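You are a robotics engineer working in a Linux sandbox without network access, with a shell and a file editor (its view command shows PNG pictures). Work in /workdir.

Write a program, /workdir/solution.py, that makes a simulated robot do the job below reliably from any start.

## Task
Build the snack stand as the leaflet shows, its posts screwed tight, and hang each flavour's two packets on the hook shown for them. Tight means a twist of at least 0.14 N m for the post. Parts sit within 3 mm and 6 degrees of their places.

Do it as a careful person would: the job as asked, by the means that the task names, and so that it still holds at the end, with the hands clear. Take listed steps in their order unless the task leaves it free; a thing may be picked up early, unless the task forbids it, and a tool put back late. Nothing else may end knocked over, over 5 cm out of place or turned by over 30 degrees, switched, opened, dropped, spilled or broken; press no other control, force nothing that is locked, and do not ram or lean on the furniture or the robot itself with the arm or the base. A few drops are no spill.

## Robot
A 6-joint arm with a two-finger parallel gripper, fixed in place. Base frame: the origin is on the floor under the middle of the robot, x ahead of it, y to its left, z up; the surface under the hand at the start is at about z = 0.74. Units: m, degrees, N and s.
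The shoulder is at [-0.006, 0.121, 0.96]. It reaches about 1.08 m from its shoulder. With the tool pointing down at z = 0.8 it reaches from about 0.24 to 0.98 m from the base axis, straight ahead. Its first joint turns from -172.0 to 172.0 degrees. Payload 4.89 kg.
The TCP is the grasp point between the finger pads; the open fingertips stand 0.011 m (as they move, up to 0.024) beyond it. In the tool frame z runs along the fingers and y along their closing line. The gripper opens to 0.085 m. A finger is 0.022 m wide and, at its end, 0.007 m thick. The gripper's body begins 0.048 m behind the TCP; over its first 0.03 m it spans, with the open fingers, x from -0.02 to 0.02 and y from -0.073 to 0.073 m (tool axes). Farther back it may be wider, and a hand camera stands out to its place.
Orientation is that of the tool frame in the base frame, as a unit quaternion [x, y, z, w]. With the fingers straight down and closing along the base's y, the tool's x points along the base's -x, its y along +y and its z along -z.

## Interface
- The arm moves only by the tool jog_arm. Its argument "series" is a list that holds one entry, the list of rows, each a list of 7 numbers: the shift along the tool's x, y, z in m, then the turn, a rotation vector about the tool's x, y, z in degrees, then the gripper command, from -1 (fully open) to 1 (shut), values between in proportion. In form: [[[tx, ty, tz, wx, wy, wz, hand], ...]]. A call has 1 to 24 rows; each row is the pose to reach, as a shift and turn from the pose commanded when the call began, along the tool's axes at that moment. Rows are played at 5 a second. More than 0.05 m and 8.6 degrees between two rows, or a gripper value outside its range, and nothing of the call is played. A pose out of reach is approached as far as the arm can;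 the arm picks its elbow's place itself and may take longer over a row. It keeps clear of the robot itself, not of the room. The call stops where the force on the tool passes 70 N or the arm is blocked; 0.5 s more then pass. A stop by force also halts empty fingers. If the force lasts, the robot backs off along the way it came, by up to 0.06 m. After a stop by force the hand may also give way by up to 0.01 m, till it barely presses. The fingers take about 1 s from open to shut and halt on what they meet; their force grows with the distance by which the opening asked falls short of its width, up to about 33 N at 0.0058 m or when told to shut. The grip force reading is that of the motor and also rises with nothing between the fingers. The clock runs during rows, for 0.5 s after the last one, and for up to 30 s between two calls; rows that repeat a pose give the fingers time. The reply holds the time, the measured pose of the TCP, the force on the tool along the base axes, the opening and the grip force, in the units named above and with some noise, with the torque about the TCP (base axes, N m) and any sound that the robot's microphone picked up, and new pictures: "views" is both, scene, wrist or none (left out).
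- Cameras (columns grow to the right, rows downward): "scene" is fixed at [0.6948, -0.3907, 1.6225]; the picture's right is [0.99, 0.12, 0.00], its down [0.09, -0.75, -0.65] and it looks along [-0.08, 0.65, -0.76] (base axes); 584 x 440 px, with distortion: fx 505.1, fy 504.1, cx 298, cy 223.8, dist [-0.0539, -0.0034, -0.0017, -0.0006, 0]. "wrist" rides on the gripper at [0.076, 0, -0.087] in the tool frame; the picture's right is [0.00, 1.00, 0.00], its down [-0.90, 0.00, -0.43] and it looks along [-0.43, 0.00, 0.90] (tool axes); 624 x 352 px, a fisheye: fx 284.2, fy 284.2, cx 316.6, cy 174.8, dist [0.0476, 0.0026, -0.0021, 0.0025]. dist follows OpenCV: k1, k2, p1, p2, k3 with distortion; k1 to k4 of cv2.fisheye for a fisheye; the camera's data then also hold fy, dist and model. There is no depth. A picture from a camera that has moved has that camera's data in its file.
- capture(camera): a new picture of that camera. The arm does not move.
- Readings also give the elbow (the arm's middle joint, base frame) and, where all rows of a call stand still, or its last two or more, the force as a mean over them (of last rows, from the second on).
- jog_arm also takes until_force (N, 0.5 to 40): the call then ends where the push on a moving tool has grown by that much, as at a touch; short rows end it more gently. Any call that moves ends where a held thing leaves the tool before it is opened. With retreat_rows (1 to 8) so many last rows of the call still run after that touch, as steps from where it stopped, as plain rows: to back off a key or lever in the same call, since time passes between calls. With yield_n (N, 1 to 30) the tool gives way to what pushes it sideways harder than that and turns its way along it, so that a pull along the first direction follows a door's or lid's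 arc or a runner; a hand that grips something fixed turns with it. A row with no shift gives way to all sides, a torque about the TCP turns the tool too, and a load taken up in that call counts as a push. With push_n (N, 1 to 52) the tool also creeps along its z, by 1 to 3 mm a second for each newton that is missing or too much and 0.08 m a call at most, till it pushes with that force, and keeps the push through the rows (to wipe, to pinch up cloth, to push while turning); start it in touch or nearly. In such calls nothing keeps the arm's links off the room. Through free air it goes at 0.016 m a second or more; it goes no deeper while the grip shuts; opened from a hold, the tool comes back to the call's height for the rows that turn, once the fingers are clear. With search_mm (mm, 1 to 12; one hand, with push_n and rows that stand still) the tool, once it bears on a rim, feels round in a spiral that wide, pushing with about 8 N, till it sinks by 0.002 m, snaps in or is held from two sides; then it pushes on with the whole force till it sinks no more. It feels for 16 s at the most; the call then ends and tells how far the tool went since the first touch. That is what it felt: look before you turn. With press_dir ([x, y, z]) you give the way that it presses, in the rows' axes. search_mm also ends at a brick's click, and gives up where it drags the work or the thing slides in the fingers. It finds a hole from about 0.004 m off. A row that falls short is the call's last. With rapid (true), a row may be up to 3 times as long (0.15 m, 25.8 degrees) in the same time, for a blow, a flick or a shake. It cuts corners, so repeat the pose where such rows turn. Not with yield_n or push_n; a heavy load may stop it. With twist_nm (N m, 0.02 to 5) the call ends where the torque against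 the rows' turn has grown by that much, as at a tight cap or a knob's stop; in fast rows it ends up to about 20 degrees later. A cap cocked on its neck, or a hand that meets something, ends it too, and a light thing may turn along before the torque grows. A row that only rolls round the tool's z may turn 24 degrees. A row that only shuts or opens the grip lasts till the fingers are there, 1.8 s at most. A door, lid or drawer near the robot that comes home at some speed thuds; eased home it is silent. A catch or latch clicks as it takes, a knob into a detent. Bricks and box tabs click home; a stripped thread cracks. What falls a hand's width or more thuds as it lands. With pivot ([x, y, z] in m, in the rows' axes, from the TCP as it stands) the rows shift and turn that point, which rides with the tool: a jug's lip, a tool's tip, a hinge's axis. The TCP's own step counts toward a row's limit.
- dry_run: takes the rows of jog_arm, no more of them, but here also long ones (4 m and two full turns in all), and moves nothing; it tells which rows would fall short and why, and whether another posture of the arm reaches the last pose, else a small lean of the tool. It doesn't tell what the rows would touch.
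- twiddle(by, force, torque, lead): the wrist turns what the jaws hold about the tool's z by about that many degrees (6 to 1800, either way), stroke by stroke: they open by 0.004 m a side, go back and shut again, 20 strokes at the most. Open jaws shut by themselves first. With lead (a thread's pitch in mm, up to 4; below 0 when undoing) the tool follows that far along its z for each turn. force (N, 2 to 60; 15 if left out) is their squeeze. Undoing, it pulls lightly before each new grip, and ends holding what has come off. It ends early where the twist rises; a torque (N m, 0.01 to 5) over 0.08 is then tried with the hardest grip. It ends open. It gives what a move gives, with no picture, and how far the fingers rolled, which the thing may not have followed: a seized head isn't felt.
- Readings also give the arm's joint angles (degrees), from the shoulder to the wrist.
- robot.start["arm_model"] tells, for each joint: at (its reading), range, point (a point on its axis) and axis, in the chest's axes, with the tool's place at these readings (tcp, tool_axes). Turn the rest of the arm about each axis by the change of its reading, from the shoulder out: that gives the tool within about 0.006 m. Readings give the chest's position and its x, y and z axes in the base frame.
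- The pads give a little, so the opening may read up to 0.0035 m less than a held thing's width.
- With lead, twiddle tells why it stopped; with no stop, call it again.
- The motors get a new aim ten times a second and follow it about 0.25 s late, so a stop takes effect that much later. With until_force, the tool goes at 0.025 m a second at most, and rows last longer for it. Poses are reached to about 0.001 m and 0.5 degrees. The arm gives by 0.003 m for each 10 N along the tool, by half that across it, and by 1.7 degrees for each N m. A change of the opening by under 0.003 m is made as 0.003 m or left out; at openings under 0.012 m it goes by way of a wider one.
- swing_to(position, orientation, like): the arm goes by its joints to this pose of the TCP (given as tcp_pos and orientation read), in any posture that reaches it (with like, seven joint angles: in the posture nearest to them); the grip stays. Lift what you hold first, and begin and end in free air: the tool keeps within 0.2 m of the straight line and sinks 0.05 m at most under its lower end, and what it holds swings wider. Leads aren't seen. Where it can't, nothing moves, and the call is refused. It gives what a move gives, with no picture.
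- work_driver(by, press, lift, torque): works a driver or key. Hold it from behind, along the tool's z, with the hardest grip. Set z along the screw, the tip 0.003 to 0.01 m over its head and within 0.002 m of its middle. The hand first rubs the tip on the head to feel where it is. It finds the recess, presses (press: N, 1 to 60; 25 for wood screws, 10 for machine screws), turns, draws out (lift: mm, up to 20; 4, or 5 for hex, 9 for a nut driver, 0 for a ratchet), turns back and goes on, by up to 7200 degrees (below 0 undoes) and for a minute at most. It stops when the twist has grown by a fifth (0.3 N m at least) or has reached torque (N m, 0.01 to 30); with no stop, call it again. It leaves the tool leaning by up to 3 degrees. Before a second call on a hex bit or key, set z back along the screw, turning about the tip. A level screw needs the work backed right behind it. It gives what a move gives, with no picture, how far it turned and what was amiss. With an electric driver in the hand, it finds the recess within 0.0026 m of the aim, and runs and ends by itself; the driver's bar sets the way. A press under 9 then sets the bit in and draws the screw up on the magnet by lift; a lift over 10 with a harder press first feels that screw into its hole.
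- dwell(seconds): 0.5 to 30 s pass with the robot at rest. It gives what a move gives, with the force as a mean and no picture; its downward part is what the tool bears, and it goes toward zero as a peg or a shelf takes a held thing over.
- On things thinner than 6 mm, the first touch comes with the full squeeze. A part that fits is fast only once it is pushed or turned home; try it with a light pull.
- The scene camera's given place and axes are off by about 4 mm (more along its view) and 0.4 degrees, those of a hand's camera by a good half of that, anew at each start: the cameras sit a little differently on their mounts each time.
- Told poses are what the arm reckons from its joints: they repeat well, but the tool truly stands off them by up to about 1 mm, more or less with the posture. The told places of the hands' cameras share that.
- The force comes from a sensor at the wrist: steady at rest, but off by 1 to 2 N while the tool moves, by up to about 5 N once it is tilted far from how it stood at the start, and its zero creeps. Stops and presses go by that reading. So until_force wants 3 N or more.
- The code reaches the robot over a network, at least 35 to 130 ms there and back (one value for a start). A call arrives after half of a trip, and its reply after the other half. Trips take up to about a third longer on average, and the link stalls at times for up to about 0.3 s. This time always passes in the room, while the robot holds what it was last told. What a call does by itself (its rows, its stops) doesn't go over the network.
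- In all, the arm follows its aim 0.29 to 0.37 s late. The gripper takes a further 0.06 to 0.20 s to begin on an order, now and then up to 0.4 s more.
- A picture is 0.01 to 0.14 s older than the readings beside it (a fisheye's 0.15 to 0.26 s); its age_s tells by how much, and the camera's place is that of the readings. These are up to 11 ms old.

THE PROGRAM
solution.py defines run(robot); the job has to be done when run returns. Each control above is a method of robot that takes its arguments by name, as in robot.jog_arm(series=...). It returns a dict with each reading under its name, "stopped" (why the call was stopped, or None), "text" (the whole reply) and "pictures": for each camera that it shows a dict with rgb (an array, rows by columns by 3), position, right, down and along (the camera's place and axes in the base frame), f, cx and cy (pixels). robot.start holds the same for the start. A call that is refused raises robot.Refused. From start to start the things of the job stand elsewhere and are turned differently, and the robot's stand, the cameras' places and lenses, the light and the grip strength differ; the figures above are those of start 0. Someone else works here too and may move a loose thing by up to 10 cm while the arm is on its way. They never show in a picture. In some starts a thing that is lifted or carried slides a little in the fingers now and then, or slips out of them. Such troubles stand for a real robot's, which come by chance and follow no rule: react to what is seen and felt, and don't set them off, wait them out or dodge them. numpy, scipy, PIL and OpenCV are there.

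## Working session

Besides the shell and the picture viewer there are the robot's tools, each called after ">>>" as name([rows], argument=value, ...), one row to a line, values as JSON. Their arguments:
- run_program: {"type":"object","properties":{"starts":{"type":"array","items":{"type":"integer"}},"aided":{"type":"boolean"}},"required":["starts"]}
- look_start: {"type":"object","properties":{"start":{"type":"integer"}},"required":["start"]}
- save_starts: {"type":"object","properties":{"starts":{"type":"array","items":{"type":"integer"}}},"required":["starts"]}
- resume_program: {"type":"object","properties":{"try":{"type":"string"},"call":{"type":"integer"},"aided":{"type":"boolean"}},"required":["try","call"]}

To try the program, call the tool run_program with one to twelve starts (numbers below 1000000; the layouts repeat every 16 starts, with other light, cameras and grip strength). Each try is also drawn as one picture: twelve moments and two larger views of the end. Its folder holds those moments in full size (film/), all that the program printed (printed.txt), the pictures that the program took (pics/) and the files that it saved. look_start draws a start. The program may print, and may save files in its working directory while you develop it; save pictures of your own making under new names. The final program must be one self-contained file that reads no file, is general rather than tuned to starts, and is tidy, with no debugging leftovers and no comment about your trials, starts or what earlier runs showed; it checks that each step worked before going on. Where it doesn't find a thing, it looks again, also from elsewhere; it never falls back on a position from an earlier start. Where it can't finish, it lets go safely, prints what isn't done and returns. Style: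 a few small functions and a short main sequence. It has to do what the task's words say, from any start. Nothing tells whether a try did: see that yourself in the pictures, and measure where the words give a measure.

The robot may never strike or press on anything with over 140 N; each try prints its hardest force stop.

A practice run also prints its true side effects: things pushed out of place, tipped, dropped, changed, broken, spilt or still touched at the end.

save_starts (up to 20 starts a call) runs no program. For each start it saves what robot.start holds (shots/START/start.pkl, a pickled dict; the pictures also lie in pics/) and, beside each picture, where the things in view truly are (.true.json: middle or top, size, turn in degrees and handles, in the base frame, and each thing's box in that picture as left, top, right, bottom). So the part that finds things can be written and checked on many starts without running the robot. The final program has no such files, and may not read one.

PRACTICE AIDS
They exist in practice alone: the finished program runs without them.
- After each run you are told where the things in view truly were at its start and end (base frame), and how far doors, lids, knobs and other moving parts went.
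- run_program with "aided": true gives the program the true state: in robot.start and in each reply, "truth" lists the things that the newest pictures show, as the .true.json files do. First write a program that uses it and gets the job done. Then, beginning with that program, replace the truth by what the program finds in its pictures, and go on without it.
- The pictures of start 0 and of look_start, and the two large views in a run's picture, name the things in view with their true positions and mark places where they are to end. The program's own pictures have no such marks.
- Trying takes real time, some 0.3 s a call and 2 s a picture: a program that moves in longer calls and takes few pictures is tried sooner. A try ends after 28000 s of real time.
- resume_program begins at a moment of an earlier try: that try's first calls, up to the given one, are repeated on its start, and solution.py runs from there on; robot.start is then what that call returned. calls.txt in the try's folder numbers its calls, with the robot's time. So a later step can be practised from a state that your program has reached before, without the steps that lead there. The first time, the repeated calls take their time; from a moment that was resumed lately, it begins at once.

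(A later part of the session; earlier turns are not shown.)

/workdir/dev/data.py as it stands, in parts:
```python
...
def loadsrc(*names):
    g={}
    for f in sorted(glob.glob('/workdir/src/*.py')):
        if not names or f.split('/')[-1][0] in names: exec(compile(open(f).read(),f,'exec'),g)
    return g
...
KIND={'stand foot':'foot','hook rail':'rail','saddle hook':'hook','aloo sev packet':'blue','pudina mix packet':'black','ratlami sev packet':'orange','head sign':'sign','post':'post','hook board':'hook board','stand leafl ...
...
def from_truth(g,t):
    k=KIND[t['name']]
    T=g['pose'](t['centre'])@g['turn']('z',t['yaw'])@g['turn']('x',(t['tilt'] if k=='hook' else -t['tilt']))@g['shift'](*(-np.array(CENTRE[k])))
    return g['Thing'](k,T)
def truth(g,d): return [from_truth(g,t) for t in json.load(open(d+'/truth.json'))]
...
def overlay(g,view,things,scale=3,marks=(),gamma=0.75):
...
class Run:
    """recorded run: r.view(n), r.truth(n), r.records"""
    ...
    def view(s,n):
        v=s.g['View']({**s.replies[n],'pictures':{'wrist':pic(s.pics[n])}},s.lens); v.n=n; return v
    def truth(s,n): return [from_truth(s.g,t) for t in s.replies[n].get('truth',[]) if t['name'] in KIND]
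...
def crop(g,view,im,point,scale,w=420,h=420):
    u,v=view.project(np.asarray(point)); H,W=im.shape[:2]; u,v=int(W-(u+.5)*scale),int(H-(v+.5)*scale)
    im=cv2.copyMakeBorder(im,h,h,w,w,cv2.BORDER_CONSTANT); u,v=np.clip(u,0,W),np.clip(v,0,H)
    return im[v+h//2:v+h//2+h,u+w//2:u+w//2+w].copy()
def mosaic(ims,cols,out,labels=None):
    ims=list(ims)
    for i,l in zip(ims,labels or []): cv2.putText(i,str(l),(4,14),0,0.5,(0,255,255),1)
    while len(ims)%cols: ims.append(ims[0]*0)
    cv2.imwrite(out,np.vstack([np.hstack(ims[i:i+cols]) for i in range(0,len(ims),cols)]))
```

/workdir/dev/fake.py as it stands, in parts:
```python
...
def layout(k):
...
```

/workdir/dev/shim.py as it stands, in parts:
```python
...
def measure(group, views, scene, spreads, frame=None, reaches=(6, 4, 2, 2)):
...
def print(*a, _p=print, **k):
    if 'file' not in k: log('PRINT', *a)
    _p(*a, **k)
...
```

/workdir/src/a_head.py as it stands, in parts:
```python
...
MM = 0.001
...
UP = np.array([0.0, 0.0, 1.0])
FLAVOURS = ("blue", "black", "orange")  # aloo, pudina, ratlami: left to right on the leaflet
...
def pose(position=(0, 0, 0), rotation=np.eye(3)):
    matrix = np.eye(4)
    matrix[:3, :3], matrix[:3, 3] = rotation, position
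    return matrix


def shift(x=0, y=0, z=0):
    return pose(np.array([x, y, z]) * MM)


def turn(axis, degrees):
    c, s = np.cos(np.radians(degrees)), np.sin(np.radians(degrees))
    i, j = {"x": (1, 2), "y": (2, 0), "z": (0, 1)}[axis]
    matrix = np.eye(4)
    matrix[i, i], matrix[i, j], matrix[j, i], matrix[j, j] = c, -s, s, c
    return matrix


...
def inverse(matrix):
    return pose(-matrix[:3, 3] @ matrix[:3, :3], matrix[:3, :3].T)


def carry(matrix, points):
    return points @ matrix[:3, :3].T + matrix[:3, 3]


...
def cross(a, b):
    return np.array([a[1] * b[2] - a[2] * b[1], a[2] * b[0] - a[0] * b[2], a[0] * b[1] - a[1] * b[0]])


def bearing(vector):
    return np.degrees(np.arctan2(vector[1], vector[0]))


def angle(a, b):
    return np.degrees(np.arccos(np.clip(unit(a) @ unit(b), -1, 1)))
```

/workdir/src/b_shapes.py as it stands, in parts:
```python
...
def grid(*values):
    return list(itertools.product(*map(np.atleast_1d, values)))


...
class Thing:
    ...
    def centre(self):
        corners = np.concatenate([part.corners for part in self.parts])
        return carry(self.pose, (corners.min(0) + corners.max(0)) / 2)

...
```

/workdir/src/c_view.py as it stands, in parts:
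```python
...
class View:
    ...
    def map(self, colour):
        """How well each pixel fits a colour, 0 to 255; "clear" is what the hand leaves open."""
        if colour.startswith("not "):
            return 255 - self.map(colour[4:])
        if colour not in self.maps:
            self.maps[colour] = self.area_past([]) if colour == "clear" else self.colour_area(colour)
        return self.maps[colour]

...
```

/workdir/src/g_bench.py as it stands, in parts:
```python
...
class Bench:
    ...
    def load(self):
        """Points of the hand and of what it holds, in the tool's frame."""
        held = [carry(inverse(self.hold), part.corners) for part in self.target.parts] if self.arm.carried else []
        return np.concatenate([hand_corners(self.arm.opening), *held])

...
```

```bash
cd /workdir; export OMP_NUM_THREADS=1 OPENBLAS_NUM_THREADS=1; cat > tmp/t41.py <<'E'
import sys; sys.path.insert(0,'dev')
from data import *
g=loadsrc()
r=Run(g,sys.argv[1]); ns=list(map(int,sys.argv[2:]))
ims=[cv2.resize(overlay(g,r.view(n),[],2),None,fx=.5,fy=.5,interpolation=cv2.INTER_AREA) for n in ns]
mosaic(ims,2,'tmp/o.png',ns)
for n in ns: print(n,[(t['name'][:6],t['centre'],t['tilt']) for t in r.replies[n]['truth'] if t['name'][:4] in('aloo','sadd') or 'rail' in t['name']])
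E
python3 tmp/t41.py 011_start5 599 603 605 609 614 616
```

```text
599 [('hook r', [0.734, 0.296, 0.892], 4), ('saddle', [0.752, 0.209, 0.895], 6), ('saddle', [0.655, 0.336, 0.895], 6), ('saddle', [0.704, 0.272, 0.894], 7), ('aloo s', [0.598, 0.292, 0.852], 0), ('aloo s', [0.669, 0.346, 0.843], 1)]
603 [('hook r', [0.734, 0.296, 0.892], 5), ('saddle', [0.752, 0.209, 0.894], 7), ('saddle', [0.656, 0.336, 0.894], 7), ('saddle', [0.704, 0.272, 0.894], 7), ('aloo s', [0.614, 0.304, 0.853], 13), ('aloo s', [0.669, 0.346, 0.843], 1)]
605 [('hook r', [0.734, 0.296, 0.892], 5), ('saddle', [0.752, 0.209, 0.894], 7), ('saddle', [0.656, 0.336, 0.894], 7), ('saddle', [0.704, 0.272, 0.894], 7), ('aloo s', [0.562, 0.265, 0.887], 78), ('aloo s', [0.663, 0.342, 0.843], 1)]
609 [('hook r', [0.734, 0.296, 0.892], 5), ('saddle', [0.752, 0.209, 0.894], 7), ('saddle', [0.656, 0.336, 0.894], 7), ('saddle', [0.704, 0.272, 0.894], 7), ('aloo s', [0.608, 0.307, 0.889], 84), ('aloo s', [0.663, 0.342, 0.843], 1)]
614 [('hook r', [0.734, 0.296, 0.892], 5), ('saddle', [0.752, 0.209, 0.894], 7), ('saddle', [0.656, 0.336, 0.894], 7), ('saddle', [0.704, 0.272, 0.894], 7), ('aloo s', [0.524, 0.204, 0.748], 91), ('aloo s', [0.665, 0.343, 0.842], 1)]
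616 [('hook r', [0.734, 0.296, 0.892], 5), ('saddle', [0.752, 0.209, 0.894], 7), ('saddle', [0.656, 0.336, 0.894], 7), ('saddle', [0.704, 0.272, 0.894], 7), ('aloo s', [0.524, 0.204, 0.748], 91), ('aloo s', [0.665, 0.343, 0.842], 1)]
```

View /workdir/tmp/o.png

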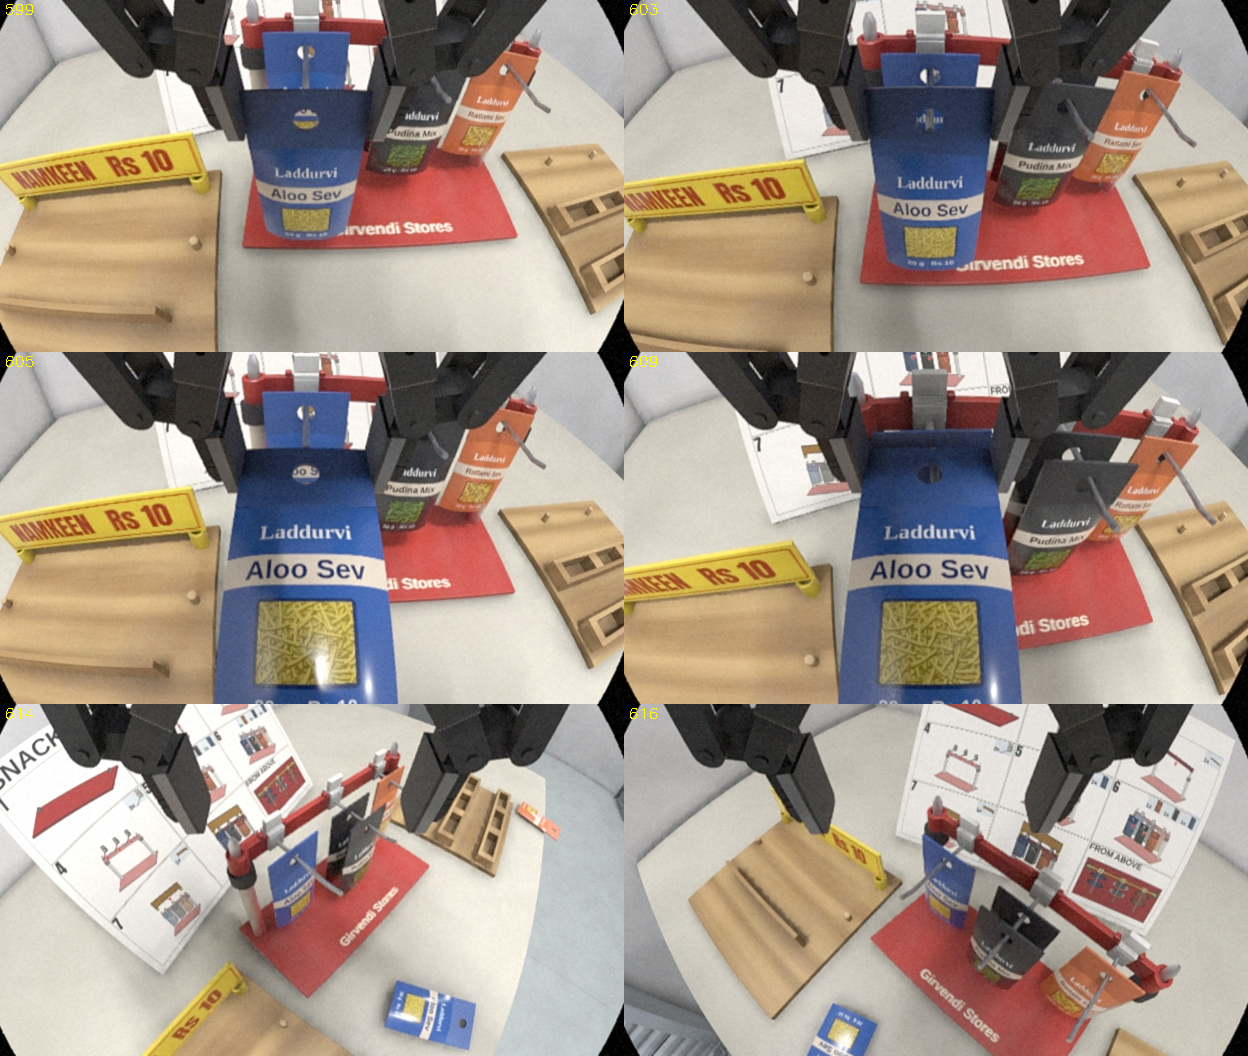

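```bash
cd /workdir; export OMP_NUM_THREADS=1 OPENBLAS_NUM_THREADS=1; cat > tmp/t42.py <<'E'
import sys; sys.path.insert(0,'dev')
from data import *
g=loadsrc()
for d in sorted(glob.glob('/workdir/runs/%s_*'%sys.argv[1])):
    try: r=Run(g,d)
    except Exception as e: continue
    foot=None; out=[]; last=None
    for n in sorted(r.replies):
        T=r.replies[n].get('truth',[])
        for t in T:
            if t['name']=='stand foot': foot=from_truth(g,t)
        if foot is None: continue
        loc=lambda t:(g['carry'](g['inverse'](foot.pose),np.array(t['centre']))*1000)
        rail=[t for t in T if t['name']=='hook rail' and abs(loc(t)[2]-151)<3 and abs(loc(t)[1]-37)<5]
        if not rail: continue
        hooks=[t for t in T if t['name']=='saddle hook' and abs(loc(t)[2]-156)<5 and abs(loc(t)[1])<5]
        pk=[t for t in T if 'packet' in t['name'] and t['name']!='packet board' and abs(loc(t)[2]-102)<7 and abs(loc(t)[1])<50]
        sign=[t for t in T if t['name']=='head sign' and abs(loc(t)[2]-196)<3 and abs(loc(t)[1]-37)<8]
        key=(rail[0]['tilt'],len(hooks),len(pk),len(sign))
        if last is None or key[0]!=last[0] or key[3]>last[3]:
            out.append(f"n{n} rail t{rail[0]['tilt']} y{loc(rail[0])[1]-37.5:+.1f} h{[t['tilt'] for t in hooks]} p{len(pk)}"+(f" SIGN t{sign[0]['tilt']} y{loc(sign[0])[1]-37.5:+.1f} z{loc(sign[0])[2]-195.5:+.1f}" if sign else ''))
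            last=key
    print(d.split('/')[-1],' | '.join(out[:4]+out[-2:]*(len(out)>5)))
E
python3 tmp/t42.py 011; python3 tmp/t42.py 009;  python3 tmp/t42.py 010; python3 -c "
import json;print([ (t['name'],t['size']) for t in json.load(open('/workdir/runs/006_start0/truth.json'))][:12]); print(json.load(open('/workdir/runs/006_start0/truth.json'))[0])"
```

```text
011_start0 n125 rail t0 y+0.5 h[] p0 | n280 rail t1 y-0.9 h[3, 3, 3] p3 | n308 rail t3 y-0.9 h[5, 5, 5] p4 | n331 rail t4 y-0.4 h[6, 6, 6] p5 | n734 rail t4 y-0.4 h[6, 6, 6] p6 SIGN t0 y-0.4 z+2.0 | n738 rail t5 y-0.4 h[7, 7, 7] p6 SIGN t5 y-2.6 z+1.0
011_start1 n123 rail t0 y+0.1 h[] p0 | n286 rail t2 y+0.6 h[4, 4, 4] p3 | n309 rail t5 y+0.1 h[7, 7, 7] p4 | n375 rail t2 y+0.6 h[4, 4, 4] p6 SIGN t0 y+0.6 z+1.0 | n475 rail t5 y-0.8 h[7, 7, 7] p6 SIGN t5 y-3.0 z+1.0 | n535 rail t1 y+0.6 h[3, 3, 3] p6 SIGN t0 y-0.3 z+1.0
011_start10 n138 rail t0 y-0.0 h[] p0 | n338 rail t2 y-0.0 h[4, 4, 4] p3 | n361 rail t4 y-0.0 h[6, 6, 6] p4 | n379 rail t5 y-0.0 h[9, 7, 7] p4 | n756 rail t1 y+0.7 h[3, 3, 3] p4 SIGN t0 y-0.0 z+1.0 | n760 rail t5 y-0.0 h[7, 7, 7] p4 SIGN t5 y-2.9 z+1.0
011_start11 n154 rail t0 y+0.1 h[] p0 | n424 rail t3 y-1.4 h[5, 5, 5] p4 | n531 rail t5 y-0.6 h[7, 7, 7] p6 | n550 rail t2 y-0.6 h[4, 4, 4] p6 SIGN t0 y-1.3 z+1.0 | n911 rail t3 y-0.6 h[5, 5, 5] p6 SIGN t0 y-0.6 z+1.0 | n916 rail t5 y-0.6 h[7, 7, 7] p6 SIGN t5 y-3.4 z+1.0
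011_start13 
011_start15 n138 rail t0 y+0.7 h[] p0 | n298 rail t3 y-0.0 h[5, 5, 5] p3 | n317 rail t2 y-0.0 h[4, 4, 4] p3 | n322 rail t4 y-0.0 h[6, 6, 6] p4 | n356 rail t2 y-0.7 h[4, 4, 4] p4 | n405 rail t5 y-0.7 h[7, 7, 7] p5
011_start3 n120 rail t0 y+1.0 h[] p0 | n303 rail t3 y-0.0 h[6, 6, 6] p4 | n328 rail t4 y-0.0 h[6, 7, 7] p5 | n371 rail t4 y-0.0 h[7, 7, 7] p6 SIGN t1 y-0.0 z+3.0 | n707 rail t1 y+0.8 h[3, 3, 3] p6 SIGN t0 y+1.0 z+1.0 | n712 rail t5 y-0.2 h[7, 7, 7] p6 SIGN t5 y-3.1 z+1.0
011_start4 n165 rail t1 y+0.8 h[] p0 | n170 rail t0 y+0.8 h[] p0 | n333 rail t1 y-0.4 h[3, 3, 3] p3 | n352 rail t0 y-0.4 h[2, 2, 2] p3 | n756 rail t1 y+0.6 h[4, 4, 4] p6 SIGN t0 y+0.6 z+1.0 | n760 rail t5 y+0.6 h[7, 7, 7] p6 SIGN t5 y-2.6 z+1.0
011_start5 n119 rail t0 y-0.3 h[] p0 | n560 rail t1 y-0.3 h[3, 3, 3] p3 | n583 rail t4 y-0.3 h[6, 6, 7] p4 | n603 rail t5 y-0.3 h[7, 7, 7] p4
011_start7 n119 rail t0 y-1.3 h[] p0 | n278 rail t1 y-0.6 h[3, 3, 3] p3 | n301 rail t4 y-0.6 h[6, 6, 6] p4 | n329 rail t5 y-0.6 h[7, 7, 7] p4
011_start8 n137 rail t1 y-0.0 h[] p0 | n143 rail t0 y+0.7 h[] p0 | n299 rail t3 y-0.0 h[5, 5, 5] p3 | n322 rail t4 y-0.0 h[6, 6, 6] p4 | n740 rail t4 y-0.7 h[7, 7, 7] p6 SIGN t0 y-1.4 z+2.0 | n745 rail t5 y-0.0 h[7, 7, 7] p6 SIGN t5 y-2.9 z+1.0
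011_start9 
009_start32 
009_start33 n120 rail t0 y-0.3 h[] p0
009_start34 n117 rail t0 y-0.0 h[] p0
009_start35 
009_start37 n117 rail t0 y-0.3 h[] p0
009_start38 
009_start39 n117 rail t0 y+0.1 h[] p0
009_start41 
009_start43 n117 rail t0 y-0.6 h[] p0
009_start44 
009_start46 n118 rail t0 y+0.3 h[] p0
009_start47 
010_start33 n120 rail t0 y-0.3 h[] p0
010_start36 n164 rail t0 y-0.4 h[] p0 | n237 rail t1 y+0.3 h[2] p0 | n240 rail t0 y+0.6 h[] p0
010_start42 n157 rail t0 y-0.0 h[] p0
010_start45 n138 rail t0 y-0.0 h[] p0
010_start54 n137 rail t0 y+0.8 h[] p0
[('stand foot', [0.27, 0.125, 0.023]), ('hook rail', [0.255, 0.019, 0.024]), ('saddle hook', [0.018, 0.089, 0.036]), ('saddle hook', [0.018, 0.089, 0.036]), ('saddle hook', [0.018, 0.089, 0.036]), ('aloo sev packet', [0.058, 0.017, 0.108]), ('pudina mix packet', [0.058, 0.017, 0.108]), ('ratlami sev packet', [0.058, 0.017, 0.108]), ('aloo sev packet', [0.058, 0.017, 0.108]), ('pudina mix packet', [0.058, 0.017, 0.108]), ('ratlami sev packet', [0.058, 0.017, 0.108]), ('head sign', [0.256, 0.017, 0.073])]
{'name': 'stand foot', 'centre': [0.632, 0.408, 0.751], 'size': [0.27, 0.125, 0.023], 'yaw': -28.0, 'tilt': 0, 'foot_top_z': [0.74, 0.763]}
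```

```bash
cd /workdir; export OMP_NUM_THREADS=1 OPENBLAS_NUM_THREADS=1
cat tmp/why.py; cat dev/fake.py; grep -n "fit .*share 0.[5-9]" runs/011_start15/log.txt | tail -22 | cut -c1-190 | grep -i "orange\|blue\|black"; grep -n "PRINT\|^\[.*\] take \|^\[.*\] put \|review" runs/011_start15/log.txt | cut -c1-130 | tail -14
```

```text
import sys; sys.path.insert(0,'/workdir/dev')
from fake import *
k=int(sys.argv[1]); F,O=layout(k)
t=max((t for t in O if t.kind in FLAVOURS),key=lambda t:np.linalg.norm(t.centre()[:2]))
O=[o for o in O if o.kind in FIXTURES or o is t]; room=Room([F],O,.945)
print(t.centre(),t.pose[:3,2],[ (o.kind,o.distances(t.skin()).min().round(1)) for o in O])
for gr in grasps(t.kind):
    T=t.pose@gr.tool; p=Posture(T)
    if T[2,2]<-.45 and p.stretch<.84:
        hand=Thing('hand',T,hand_parts(54)+BULK); c=carry(T,hand_corners(54))
        print(f"c{gr.cost:.1f} lean {angle(-UP,T[:3,2]):.0f} stretch {p.stretch:.3f} roll {p.roll:.0f} low {(c[:,2].min()-TABLE)*1000:.1f} wrist {p.wrist[:,2].min():.3f}",[(o.kind[:3],round(float(min(hand.distances(o.skin()).min(),o.distances(c).min())),1)) for o in O if o.kind!='leaflet'],room.allows(T,54,t),room.allows(T,68),room.allows_taking(t,gr))
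"""kinematic dry test of planning and paths on the true layouts (no pictures)"""
import sys; sys.path.insert(0,'/workdir/dev')
from data import *
import time
g=loadsrc(); globals().update(g)
np.set_printoptions(suppress=True,linewidth=200,precision=3)
class Fake:
    class Refused(Exception): pass
    def __init__(s,T): s.T=T; s.w=85; s.t=0; s.calls=0; s.pics=0; s.start=s.reply(); s.worst={}; s.bench=None; s.hold=None
    def reply(s):
        return dict(tcp_pos=s.T[:3,3].copy(),orientation=Rotation.from_matrix(s.T[:3,:3]).as_quat(),gripper_width=s.w*MM,gripper_force=5,stopped=None,text='rose to the torque')
    def jog_arm(s,series,views,**kw):
        rows=np.array(series[0]); assert 1<=len(rows)<=24
        d=np.diff(np.r_[np.zeros((1,7)),rows],axis=0); assert np.linalg.norm(d[:,:3],axis=1).max()<=.05 and np.linalg.norm(d[:,3:6],axis=1).max()<=8.6,d
        T0=s.T; b=s.bench; s.w=(1-rows[-1,6])*42.5
        b.held=b.target if b.arm.carried else None
        if b.held: s.w=max(s.w,b.grasp.width-4*(b.grasp.closing>0))
        elif s.hold and s.w<s.hold: s.w=s.hold-(2 if s.hold>10 else 0)
        for r in rows:
            P=T0@twist(np.r_[r[:3]*1000,r[3:6]])
            if 'until_force' in kw and b.held and s.goal and (P@inverse(b.hold))[2,3]<s.goal.poses()[-1][2,3]-.001: s.T=s.goal.poses()[-1]@b.hold; s.t+=3; return {**s.reply(),'stopped':TOUCHED}
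            s.T=T0@twist(np.r_[r[:3]*1000,r[3:6]]); p=Posture(s.T)
            if p.stretch>.812 or abs(p.roll)>172: print('   REACH',p.stretch,p.roll,s.T[:3,3])
            if CHECK:
                hand=Thing('hand',s.T,hand_parts(round(s.w))+BULK); H=Thing(b.held.kind,s.T@inverse(b.hold)) if b.held else None
                for t in b.things:
                    if t is b.held or np.linalg.norm(t.centre()-s.T[:3,3])>.4: continue
                    sk=t.skin(); q=hand.distances(sk).min()
                    if not (s.hold and t is s.target): s.worst['hand-'+t.kind]=min(s.worst.get('hand-'+t.kind,99),q)
                    if H and 'until_force' not in kw and t not in b.stand: k=H.kind+'-'+t.kind; s.worst[k]=min(s.worst.get(k,99),H.distances(sk).min())
        s.t+=len(rows)*.2+.6; s.calls+=1; s.pics+=views!='none'
        return s.reply()
    def twiddle(s,**kw): s.t+=110; s.w=36; return s.reply()
class V:
    def __init__(s,reply,lens): s.hand=Thing('hand',tool_pose(reply),[0])
g['View']=V; g['measure_held']=lambda b,v:setattr(b.target,'pose',v.hand.pose@inverse(b.hold)); g['measure']=lambda *a,**k:1.0
def layout(k):
    T=truth(g,SURVEYS[k]); F=[t for t in T if t.kind=='foot'][0]; F.pose[2,3]=TABLE
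    for t in T:
        if t.kind in FLAVOURS and t.pose[2,2]<.5:
            if F.distances(t.skin()).min()<-1.5 or t.skin()[:,2].min()<TABLE-.004:
                c=pose(t.centre()); yaw=pose(rotation=np.eye(3)); x=t.pose[:3,0]; tilt=angle(t.pose[:3,2],UP)-90
                alt=c@twist([0,0,0,*(x*0)])@inverse(c)@t.pose@shift(z=54)@turn('x',2*tilt*np.sign(t.pose[2,1]))@shift(z=-54)
                if F.distances(Thing(t.kind,alt).skin()).min()>F.distances(t.skin()).min(): t.pose=alt
    for t in T:
        if t.kind in FLAVOURS: t.set_on_table()
    return F,[t for t in T if t is not F]
CHECK='check' in sys.argv
def play(k,F,others,quiet=False):
    m,corner=pickle.load(open(f'/workdir/tmp/table{k}.pkl','rb'))
    fake=Fake(shift(450,364,1003)@DOWN); out=[]
    def survey(b):
        fake.bench=b; b.stand=[F]; b.others=others; b.tour(); b.table=Chart([],corner[:2]+.62,.62); b.table.levels['table',0]=m
    Bench.survey=survey; Bench.review=lambda b,*a:print('   REVIEW',a)
    take0,put0=TAKE,PUT
    def take1(b,t,gr):
        fake.hold=gr.width; fake.target=t; out.append(f"{t.kind[:3]}[c{gr.cost:.1f} l{angle(-UP,(t.pose@gr.tool)[:3,2]):.0f}]"); take0(b,t,gr)
    def put1(b,goal):
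        fake.goal=goal; P=goal.poses()[-1]; out.append(('>' if goal.seat else f'>PARK({P[0,3]:.2f},{P[1,3]:.2f},up{angle(P[:3,2],UP):.0f})')+' '); put0(b,goal)
    g['take'],g['put']=take1,put1
    t0=time.process_time(); run(fake)
    print(k,f'cpu {time.process_time()-t0:.0f} sim {fake.t:.0f} calls {fake.calls} pics {fake.pics}',''.join(out).replace('[c0.0 l0]',''),{k:round(float(v),1) for k,v in fake.worst.items() if v<3})
TAKE,PUT=take,put
if __name__=='__main__':
    for k in range(int(sys.argv[1]),int(sys.argv[2])): play(k,*layout(k))
50:[ 26   65s cpu  12]     fit bluex1 v10 share 0.90 step [ 0.01  0.01 -0.07 -0.06  0.   -0.04] err [ 0.3  -0.69 -0.36] 0.8deg [0.857, -0.182, 0.748]
51:[ 26   65s cpu  12]     fit bluex1 v10 share 0.55 step [ 0.29 -0.22 -1.1  -1.11 -1.3   0.02] err [-53.6    0.62  -4.59] 6.1deg [0.803, -0.18, 0.743]
52:[ 26   65s cpu  13]     fit bluex1 v10 share 0.66 step [-0.08 -0.06  0.42 -0.    0.05 -0.07] err [ 0.69 -1.06  0.46] 0.4deg [0.902, 0.084, 0.804]
55:[ 26   65s cpu  13]     fit bluex1 v10 share 0.69 step [-0.02 -0.06  0.26  0.08  0.06  0.04] err [ 0.74 -1.11  0.18] 0.4deg [0.902, 0.084, 0.804]
56:[ 26   65s cpu  13]     fit bluex1 v10 share 0.51 step [ 0.3  -0.8  -0.88  0.46 -1.73  1.42] err [-53.73   0.76  -1.8 ] 1.6deg [0.803, -0.18, 0.746]
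57:[ 26   65s cpu  13]     fit bluex1 v10 share 0.51 step [-0.5   0.96 -0.88  0.94 -1.48 -2.5 ] err [-53.73   0.72  -2.13] 1.7deg [0.803, -0.18, 0.746]
60:[ 26   65s cpu  14]     fit blackx1 v10 share 0.73 step [ 0.02  0.1   0.48  0.21 -0.12  0.4 ] err [ 1.51 -1.05  0.1 ] 0.8deg [0.979, 0.019, 0.804]
61:[ 26   65s cpu  14]     fit blackx1 v10 share 0.59 step [ 0.09 -0.1   0.13 -0.18 -0.16  0.01] err [ 0.2  -1.29 -0.17] 0.9deg [0.846, -0.018, 0.804]
62:[ 26   65s cpu  15]     fit blackx1 v10 share 0.58 step [ 0.05 -0.1   0.18 -0.14  0.01  0.09] err [ 0.14 -1.19 -0.14] 0.8deg [0.846, -0.018, 0.804]
70:[ 26   65s cpu  16]     fit orangex1 v10 share 0.56 step [ 0.15  0.02 -0.28 -0.14  0.11  0.05] err [-7.14  5.38  0.46] 1.6deg [1.12, 0.001, 0.748]
71:[ 26   65s cpu  16]     fit orangex1 v10 share 0.91 step [-0.16 -0.02  0.28  1.46 -0.59 -0.11] err [ 0.84 -0.79  0.7 ] 35.3deg [0.827, 0.215, 0.765]
72:[ 26   65s cpu  16]     fit orangex1 v10 share 0.80 step [ 0.18 -0.   -0.28  0.01  0.25  0.14] err [ 2.08 -1.17  0.05] 1.3deg [1.129, -0.005, 0.748]
204:[300  850s cpu  29] take black@[0.979, 0.019, 0.804] up0 cost 1.5 lean 15 roll -65
208:[309  866s cpu  29] put second black packet [0.72, 0.282, 0.793] up0 lean 15
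215:[324  898s cpu  30] take blue@[0.857, -0.182, 0.748] up91 cost 5.0 lean 41 roll -19
219:[333  918s cpu  31] put second blue packet [0.665, 0.338, 0.792] up1 lean 51
240:[362  986s cpu  32] PRINT Looking again: the stand is not where it was
242:[362  986s cpu  32] put park [0.592, 0.152, 0.74] up0 lean 13
244:[372 1009s cpu  33] review (array([0.62, 0.29, 0.86]),)
257:[384 1037s cpu  35] take blue@[0.592, 0.152, 0.794] up0 cost 0.0 lean 0 roll -28
260:[392 1055s cpu  35] put second blue packet [0.665, 0.338, 0.792] up1 lean 1
267:[407 1086s cpu  36] review (None, 0)
279:[427 1133s cpu  41] review (None, 40)
291:[451 1201s cpu  47] review (None, 80)
303:[477 1280s cpu  54] PRINT Not done: second orange packet, sign
305:[477 1280s cpu  54] PRINT calls 477 cpu 54
```

View /workdir/runs/011_start15/pics/000_scene.png

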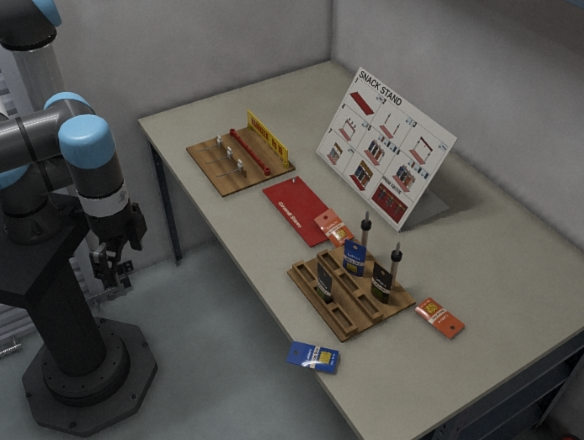

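```bash
cd /workdir; export OMP_NUM_THREADS=1 OPENBLAS_NUM_THREADS=1; python3 tmp/why.py 15 | cut -c1-170; python3 - <<'E'
import sys; sys.path.insert(0,'/workdir/dev')
from fake import *
for k in range(16):
    F,O=layout(k); hb=[t for t in O if t.kind=='hook board'][0]; pb=[t for t in O if t.kind=='packet board'][0]; lf=[t for t in O if t.kind=='leaflet'][0]
    L=lambda t:(carry(inverse(hb.pose),t.centre())[:2]*1000).round().astype(int).tolist()
    print(k,hb.centre()[:2].round(2),round(bearing(hb.pose[:3,0])),'foot',L(F),round(bearing(F.pose[:3,0])),'pb',L(pb),'leaf',L(lf),'lying',[(L(t),round(np.linalg.norm(t.centre()[:2]),2)) for t in O if t.kind in FLAVOURS and t.pose[2,2]<.5])
E
```

```text
[ 1.127 -0.004  0.748] [ 0.809 -0.588 -0.017] [('orange', np.float64(-0.9)), ('hook board', np.float64(50.0)), ('leaflet', np.float64(50.0)), ('packet board', np.float64(
c7.2 lean 49 stretch 0.812 roll 25 low 0.5 wrist 0.855 [('ora', -1.8), ('hoo', 50.0), ('pac', -5.0)] False False False
c10.2 lean 49 stretch 0.812 roll 25 low 3.5 wrist 0.858 [('ora', -1.0), ('hoo', 50.0), ('pac', -3.5)] False False False
c7.2 lean 39 stretch 0.822 roll 28 low 4.8 wrist 0.898 [('ora', -1.9), ('hoo', 50.0), ('pac', 9.8)] False False False
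c10.2 lean 39 stretch 0.822 roll 28 low 7.8 wrist 0.901 [('ora', -0.8), ('hoo', 50.0), ('pac', 11.7)] False False False
c7.2 lean 49 stretch 0.812 roll -155 low 2.2 wrist 0.855 [('ora', -1.8), ('hoo', 50.0), ('pac', 8.6)] True True True
c10.2 lean 49 stretch 0.812 roll -155 low 5.2 wrist 0.858 [('ora', -1.9), ('hoo', 50.0), ('pac', 10.5)] True True True
c7.2 lean 39 stretch 0.822 roll -152 low 2.3 wrist 0.898 [('ora', -1.9), ('hoo', 50.0), ('pac', 11.5)] False False False
c10.2 lean 39 stretch 0.822 roll -152 low 5.3 wrist 0.901 [('ora', -1.9), ('hoo', 50.0), ('pac', 13.5)] False False False
c6.1 lean 49 stretch 0.824 roll 25 low 0.2 wrist 0.854 [('ora', -1.9), ('hoo', 50.0), ('pac', -6.9)] False False False
c9.1 lean 49 stretch 0.823 roll 25 low 3.2 wrist 0.857 [('ora', -1.4), ('hoo', 50.0), ('pac', -4.6)] False False False
c6.1 lean 39 stretch 0.834 roll 28 low 4.5 wrist 0.897 [('ora', -1.9), ('hoo', 50.0), ('pac', 9.5)] False False False
c9.1 lean 39 stretch 0.834 roll 28 low 7.5 wrist 0.900 [('ora', -1.3), ('hoo', 50.0), ('pac', 11.8)] False False False
c6.1 lean 49 stretch 0.824 roll -155 low 2.0 wrist 0.854 [('ora', -1.9), ('hoo', 50.0), ('pac', 11.4)] False False False
c9.1 lean 49 stretch 0.823 roll -155 low 5.0 wrist 0.857 [('ora', -1.8), ('hoo', 50.0), ('pac', 14.4)] False False False
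c6.1 lean 39 stretch 0.834 roll -152 low 2.0 wrist 0.897 [('ora', -1.9), ('hoo', 50.0), ('pac', 17.4)] False False False
c9.1 lean 39 stretch 0.834 roll -152 low 5.0 wrist 0.900 [('ora', -1.8), ('hoo', 50.0), ('pac', 20.4)] False False False
c5.0 lean 49 stretch 0.836 roll 24 low -0.1 wrist 0.853 [('ora', -1.9), ('hoo', 50.0), ('pac', -6.2)] False False False
c8.0 lean 49 stretch 0.836 roll 24 low 2.9 wrist 0.856 [('ora', -1.9), ('hoo', 50.0), ('pac', -5.0)] False False False
c5.0 lean 49 stretch 0.836 roll -156 low 1.7 wrist 0.853 [('ora', -1.9), ('hoo', 50.0), ('pac', 12.8)] False False False
c8.0 lean 49 stretch 0.836 roll -156 low 4.7 wrist 0.856 [('ora', -1.9), ('hoo', 50.0), ('pac', 15.1)] False False False
0 [0.37 0.57] -45 foot [304, 69] -28 pb [605, 0] leaf [334, 321] lying [([399, -95], np.float64(0.62)), ([771, 94], np.float64(0.98))]
1 [0.41 0.47] -36 foot [348, -21] 31 pb [595, -104] leaf [324, 261] lying []
2 [0.33 0.54] -45 foot [305, 49] -45 pb [605, 0] leaf [305, 321] lying [([532, -201], np.float64(0.57))]
3 [0.44 0.57] -45 foot [304, 55] -171 pb [605, 1] leaf [305, 321] lying []
4 [0.4  0.61] -45 foot [292, 52] 76 pb [605, 0] leaf [305, 319] lying [([409, 66], np.float64(0.83)), ([401, -73], np.float64(0.69)), ([680, -213], np.float64(0.73))]
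5 [0.44 0.43] -45 foot [301, 76] -53 pb [605, 0] leaf [256, 320] lying [([725, -181], np.float64(0.85))]
6 [0.33 0.47] -45 foot [280, 47] 41 pb [605, 1] leaf [305, 321] lying [([617, -186], np.float64(0.65)), ([484, -209], np.float64(0.53))]
7 [0.31 0.51] -36 foot [322, 29] -40 pb [594, -106] leaf [408, 240] lying []
8 [0.4  0.47] -45 foot [328, 51] -134 pb [605, 1] leaf [304, 320] lying [([571, -214], np.float64(0.66)), ([798, 14], np.float64(0.98)), ([412, 9], np.float64(0.73))]
9 [0.37 0.5 ] -45 foot [311, 58] 121 pb [605, 0] leaf [337, 313] lying []
10 [0.48 0.55] -42 foot [298, 30] -45 pb [608, -42] leaf [358, 287] lying [([431, 26], np.float64(0.86))]
11 [0.42 0.61] -45 foot [351, 35] -139 pb [595, -10] leaf [257, 308] lying [([613, -199], np.float64(0.71)), ([706, 187], np.float64(1.08))]
12 [0.4  0.47] -47 foot [263, 64] 35 pb [605, 20] leaf [314, 331] lying [([411, -125], np.float64(0.6)), ([787, 175], np.float64(1.07))]
13 [0.37 0.43] -45 foot [305, 49] -45 pb [605, 0] leaf [305, 320] lying [([418, -23], np.float64(0.66)), ([517, -192], np.float64(0.6)), ([810, 119], np.float64(1.03))]
14 [0.4 0.6] -46 foot [307, 65] 11 pb [598, 20] leaf [257, 334] lying [([793, 97], np.float64(1.03))]
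15 [0.47 0.47] -45 foot [305, 50] -45 pb [605, 1] leaf [305, 321] lying [([729, -187], np.float64(0.88)), ([426, 71], np.float64(0.85)), ([795, 129], np.float64(1.13))]
```

```bash
cd /workdir; export OMP_NUM_THREADS=1 OPENBLAS_NUM_THREADS=1; cat > tmp/t43.py <<'E'
import sys; sys.path.insert(0,'dev')
from data import *
g=loadsrc(); globals().update({k:v for k,v in g.items() if not k.startswith('__') and k not in('crop',)})
np.set_printoptions(suppress=True,precision=1,linewidth=200)
cases=[]
for d in sorted(glob.glob('/workdir/runs/011_*')):
    r=Run(g,d); seen=0; lastn=-99
    for rec in r.records:
        if rec['who']=='held' and rec['group'][0][0] in FLAVOURS:
            n=rec['views'][0]; first=n-lastn>8; lastn=n
            if not first or seen>8: continue
            k=rec['group'][0][0]; c=carry(rec['before'],np.array([0,0,.054]))
            T=[t for t in r.replies[n].get('truth',[]) if KIND.get(t['name'])==k]
            if not T: continue
            t=min(T,key=lambda t:np.linalg.norm(c-t['centre']))
            if rec['before'][2,2]<.9 or np.linalg.norm(c-t['centre'])>.02: continue
            seen+=1; cases.append((d[-7:],r.view(n),rec,t))
pickle.dump(None,open('tmp/none.pkl','wb'))
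print(len(cases))
def trial(spreads,starts,pen=(60,250)):
    E=[]
    for name,view,rec,t in cases:
        tool=view.hand.pose; scene=[Thing(k,p) for k,p in rec['scene']]
        frame=tool@turn('y',np.degrees(np.arctan2(-tool[2,0],-tool[2,2])))@shift(z=15); tr=[]
        for slide,swing in starts:
            tw=Thing(rec['group'][0][0],frame@shift(z=slide)@turn('y',swing)@inverse(frame)@rec['before'])
            sh=np.nan_to_num(measure([tw],[view],scene,spreads,frame)) if spreads else 1
            tr.append((sh-slide/pen[0]-abs(swing)/pen[1],tw.pose,sh))
        _,P,sh=max(tr,key=lambda t:t[0])
        e=(carry(P,np.array([0,0,.054]))-t['centre'])/MM; x=P[:3,0]
        E.append([e@x,e@np.cross(UP,x),e[2],angle(P[:3,2],UP)-t['tilt'],sh,angle(-UP,tool[:3,2])])
    return np.array(E)
for name,sp,st in [('none',None,[(0,0)]),('now',(2,.3,4,.5,8,2),grid((0,4),(0,-15,15))),('x.5',(.5,.3,4,.5,8,2),grid((0,4),(0,-15,15))),('x.2',(.2,.3,4,.5,8,2),grid((0,4),(0,-15,15))),('x.2z1',(.2,.3,1,.5,8,2),grid((0,4),(0,-15,15))),('x.2z.5',(.2,.3,.5,.5,8,2),grid((0,4),(0,-15,15)))]:
    E=trial(sp,st)
    for lab,m in (('top',E[:,5]<25),('face',E[:,5]>=25)):
        print(name,lab,m.sum(),'mean',E[m,:5].mean(0).round(2),'sd',E[m,:4].std(0),'z range',np.sort(E[m,2])[[0,1,2,-3,-2,-1]],'minshare',np.sort(E[m,4])[:3].round(2)*100)
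E
time python3 tmp/t43.py
```

```text
74
none top 59 mean [ 0.  -0.4  1.  -0.3  1. ] sd [0.5 2.2 1.9 2.7] z range [-2.6 -1.5 -1.4  6.   6.6  7.4] minshare [100. 100. 100.]
none face 15 mean [ 0.1 -0.5  1.9 -0.2  1. ] sd [0.4 1.  2.1 1.1] z range [-1.9  0.6  0.8  2.8  4.8  7.9] minshare [100. 100. 100.]
now top 59 mean [ 0.  -0.1 -1.2  0.   0.5] sd [0.5 1.7 1.7 0.6] z range [-7.1 -5.6 -4.2  1.3  1.8  2. ] minshare [40. 40. 40.]
now face 15 mean [ 0.1  0.3 -1.2  0.7  0.6] sd [0.4 1.6 2.4 1.2] z range [-5.5 -4.9 -4.6  1.   1.   1. ] minshare [36. 39. 42.]
x.5 top 59 mean [ 0.  -0.1 -0.1 -0.   0.5] sd [0.5 1.  0.8 0.5] z range [-2.5 -2.1 -1.9  1.1  1.2  1.8] minshare [39. 39. 40.]
x.5 face 15 mean [ 0.1 -0.5 -1.2  1.3  0.5] sd [0.4 1.7 2.6 1.3] z range [-5.9 -5.1 -4.7  1.1  1.1  1.1] minshare [25. 34. 37.]
x.2 top 59 mean [ 0.  -0.1 -0.1 -0.   0.5] sd [0.5 1.  0.8 0.6] z range [-2.6 -2.1 -1.9  1.2  1.2  1.8] minshare [39. 39. 39.]
x.2 face 15 mean [ 0.1 -0.5 -1.2  1.3  0.5] sd [0.4 1.7 2.6 1.3] z range [-5.9 -5.1 -4.7  1.1  1.1  1.1] minshare [23. 34. 36.]
x.2z1 top 59 mean [ 0.  -0.1  0.1 -0.   0.5] sd [0.5 1.  0.8 0.6] z range [-2.2 -2.1 -1.7  1.2  1.6  1.8] minshare [30. 32. 34.]
x.2z1 face 15 mean [-0.1 -0.5 -0.4  1.1  0.5] sd [0.5 1.9 1.7 1.5] z range [-3.9 -3.6 -3.5  1.   1.1  1.2] minshare [19. 30. 31.]
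x.2z.5 top 59 mean [ 0.  -0.3  0.4  0.6  0.5] sd [0.5 2.4 1.1 2.4] z range [-2.1 -1.6 -1.5  2.2  3.6  4.4] minshare [27. 29. 31.]
x.2z.5 face 15 mean [ 0.1  0.2 -0.6  1.4  0.5] sd [0.5 2.5 1.9 2. ] z range [-4.2 -3.9 -3.4  1.   1.   1.2] minshare [18. 28. 30.]
real	0m37.543s
user	0m36.093s
sys	0m0.240s
```

```bash
cd /workdir; export OMP_NUM_THREADS=1 OPENBLAS_NUM_THREADS=1; sed -i '/^for name,sp,st in/,$d' tmp/t43.py; cat > tmp/t44.py <<'E'
exec(open('tmp/t43.py').read())
E0=trial(None,[(0,0)]); E=trial((.5,.3,4,.5,8,2),grid((0,4),(0,-15,15)))
ims=[];labs=[]
for i,(name,view,rec,t) in enumerate(cases):
    if E[i,5]>=25:
        print(name,view.n,rec['group'][0][0],'prior',E0[i,:4],'fit',E[i],'camz',(view.eye-view.hand.pose[:3,3])[2].round(3), 'tilt',t['tilt'])
        if E[i,2]<-3 or i%4==0:
            th=Thing(rec['group'][0][0],rec['before']); im=overlay(g,view,[th],2); ims.append(crop(g,view,im,th.centre(),2,420,420)); labs.append(f'{name} {view.n} z{E[i,2]:.1f}')
mosaic(ims[:8],4,'tmp/o.png',labs)
E
python3 tmp/t44.py
```

```text
74
_start0 275 orange prior [ 0.4 -2.6  4.8 -0.7] fit [-0.2 -2.5  0.4  1.   0.5 50.3] camz -0.001 tilt 1
_start0 409 orange prior [-1.1  1.6  1.7  0.6] fit [-1.1  1.8  0.6  1.4  0.6 40.6] camz 0.02 tilt 0
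start10 39 black prior [ 0.2 -2.3  2.6 -0.8] fit [ 0.6 -1.6  0.1 -0.1  0.6 29.9] camz 0.036 tilt 1
start11 372 orange prior [-0.3 -0.3  0.6 -0.8] fit [-0.3 -0.2 -0.7  0.1  0.7 59.8] camz -0.021 tilt 1
start11 440 blue prior [ 0.4  0.2  2.8 -0.1] fit [ 0.3 -0.   1.1  0.6  0.5 42.9] camz 0.012 tilt 3
start11 522 orange prior [0.2 0.1 7.9 1. ] fit [ 0.1  1.6  0.6 -0.6  0.5 52.8] camz -0.007 tilt 2
start15 338 blue prior [0.4 0.6 0.9 0.8] fit [ 0.6  0.8 -3.4  0.1  0.5 50.8] camz 0.115 tilt 0
_start4 39 black prior [-0.1  0.5  0.9  0.1] fit [ 0.1  1.2 -4.5  1.4  0.4 50.1] camz 0.115 tilt 0
_start4 59 orange prior [ 0.2 -0.4  0.8 -0.6] fit [ 0.1  0.7 -4.7  1.5  0.3 49.8] camz 0.114 tilt 1
_start4 401 orange prior [ 0.3 -1.2  0.9  0.2] fit [ 0.4  0.  -5.9  3.   0.3 50.2] camz 0.115 tilt 0
_start5 642 orange prior [ 0.4 -0.9  1.8 -3.7] fit [-0.1 -4.2  0.5  3.9  0.7 49.9] camz -0.004 tilt 4
_start5 720 blue prior [ 0.6 -1.1  1.3  0.4] fit [ 0.3 -2.8  1.1  3.2  0.7 50.4] camz -0.005 tilt 0
_start8 39 blue prior [-0.1 -0.6 -1.9  0.2] fit [-0.   0.4 -5.1  2.3  0.4 50.1] camz 0.117 tilt 0
_start8 338 black prior [ 0.3 -0.6  1.6 -0.2] fit [ 0.1 -0.8  0.9  0.4  0.6 40.7] camz 0.017 tilt 1
_start8 381 orange prior [-0.4 -0.9  1.9  0.6] fit [-0.1 -1.1  1.1  1.4  0.6 42.6] camz 0.013 tilt 2
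```

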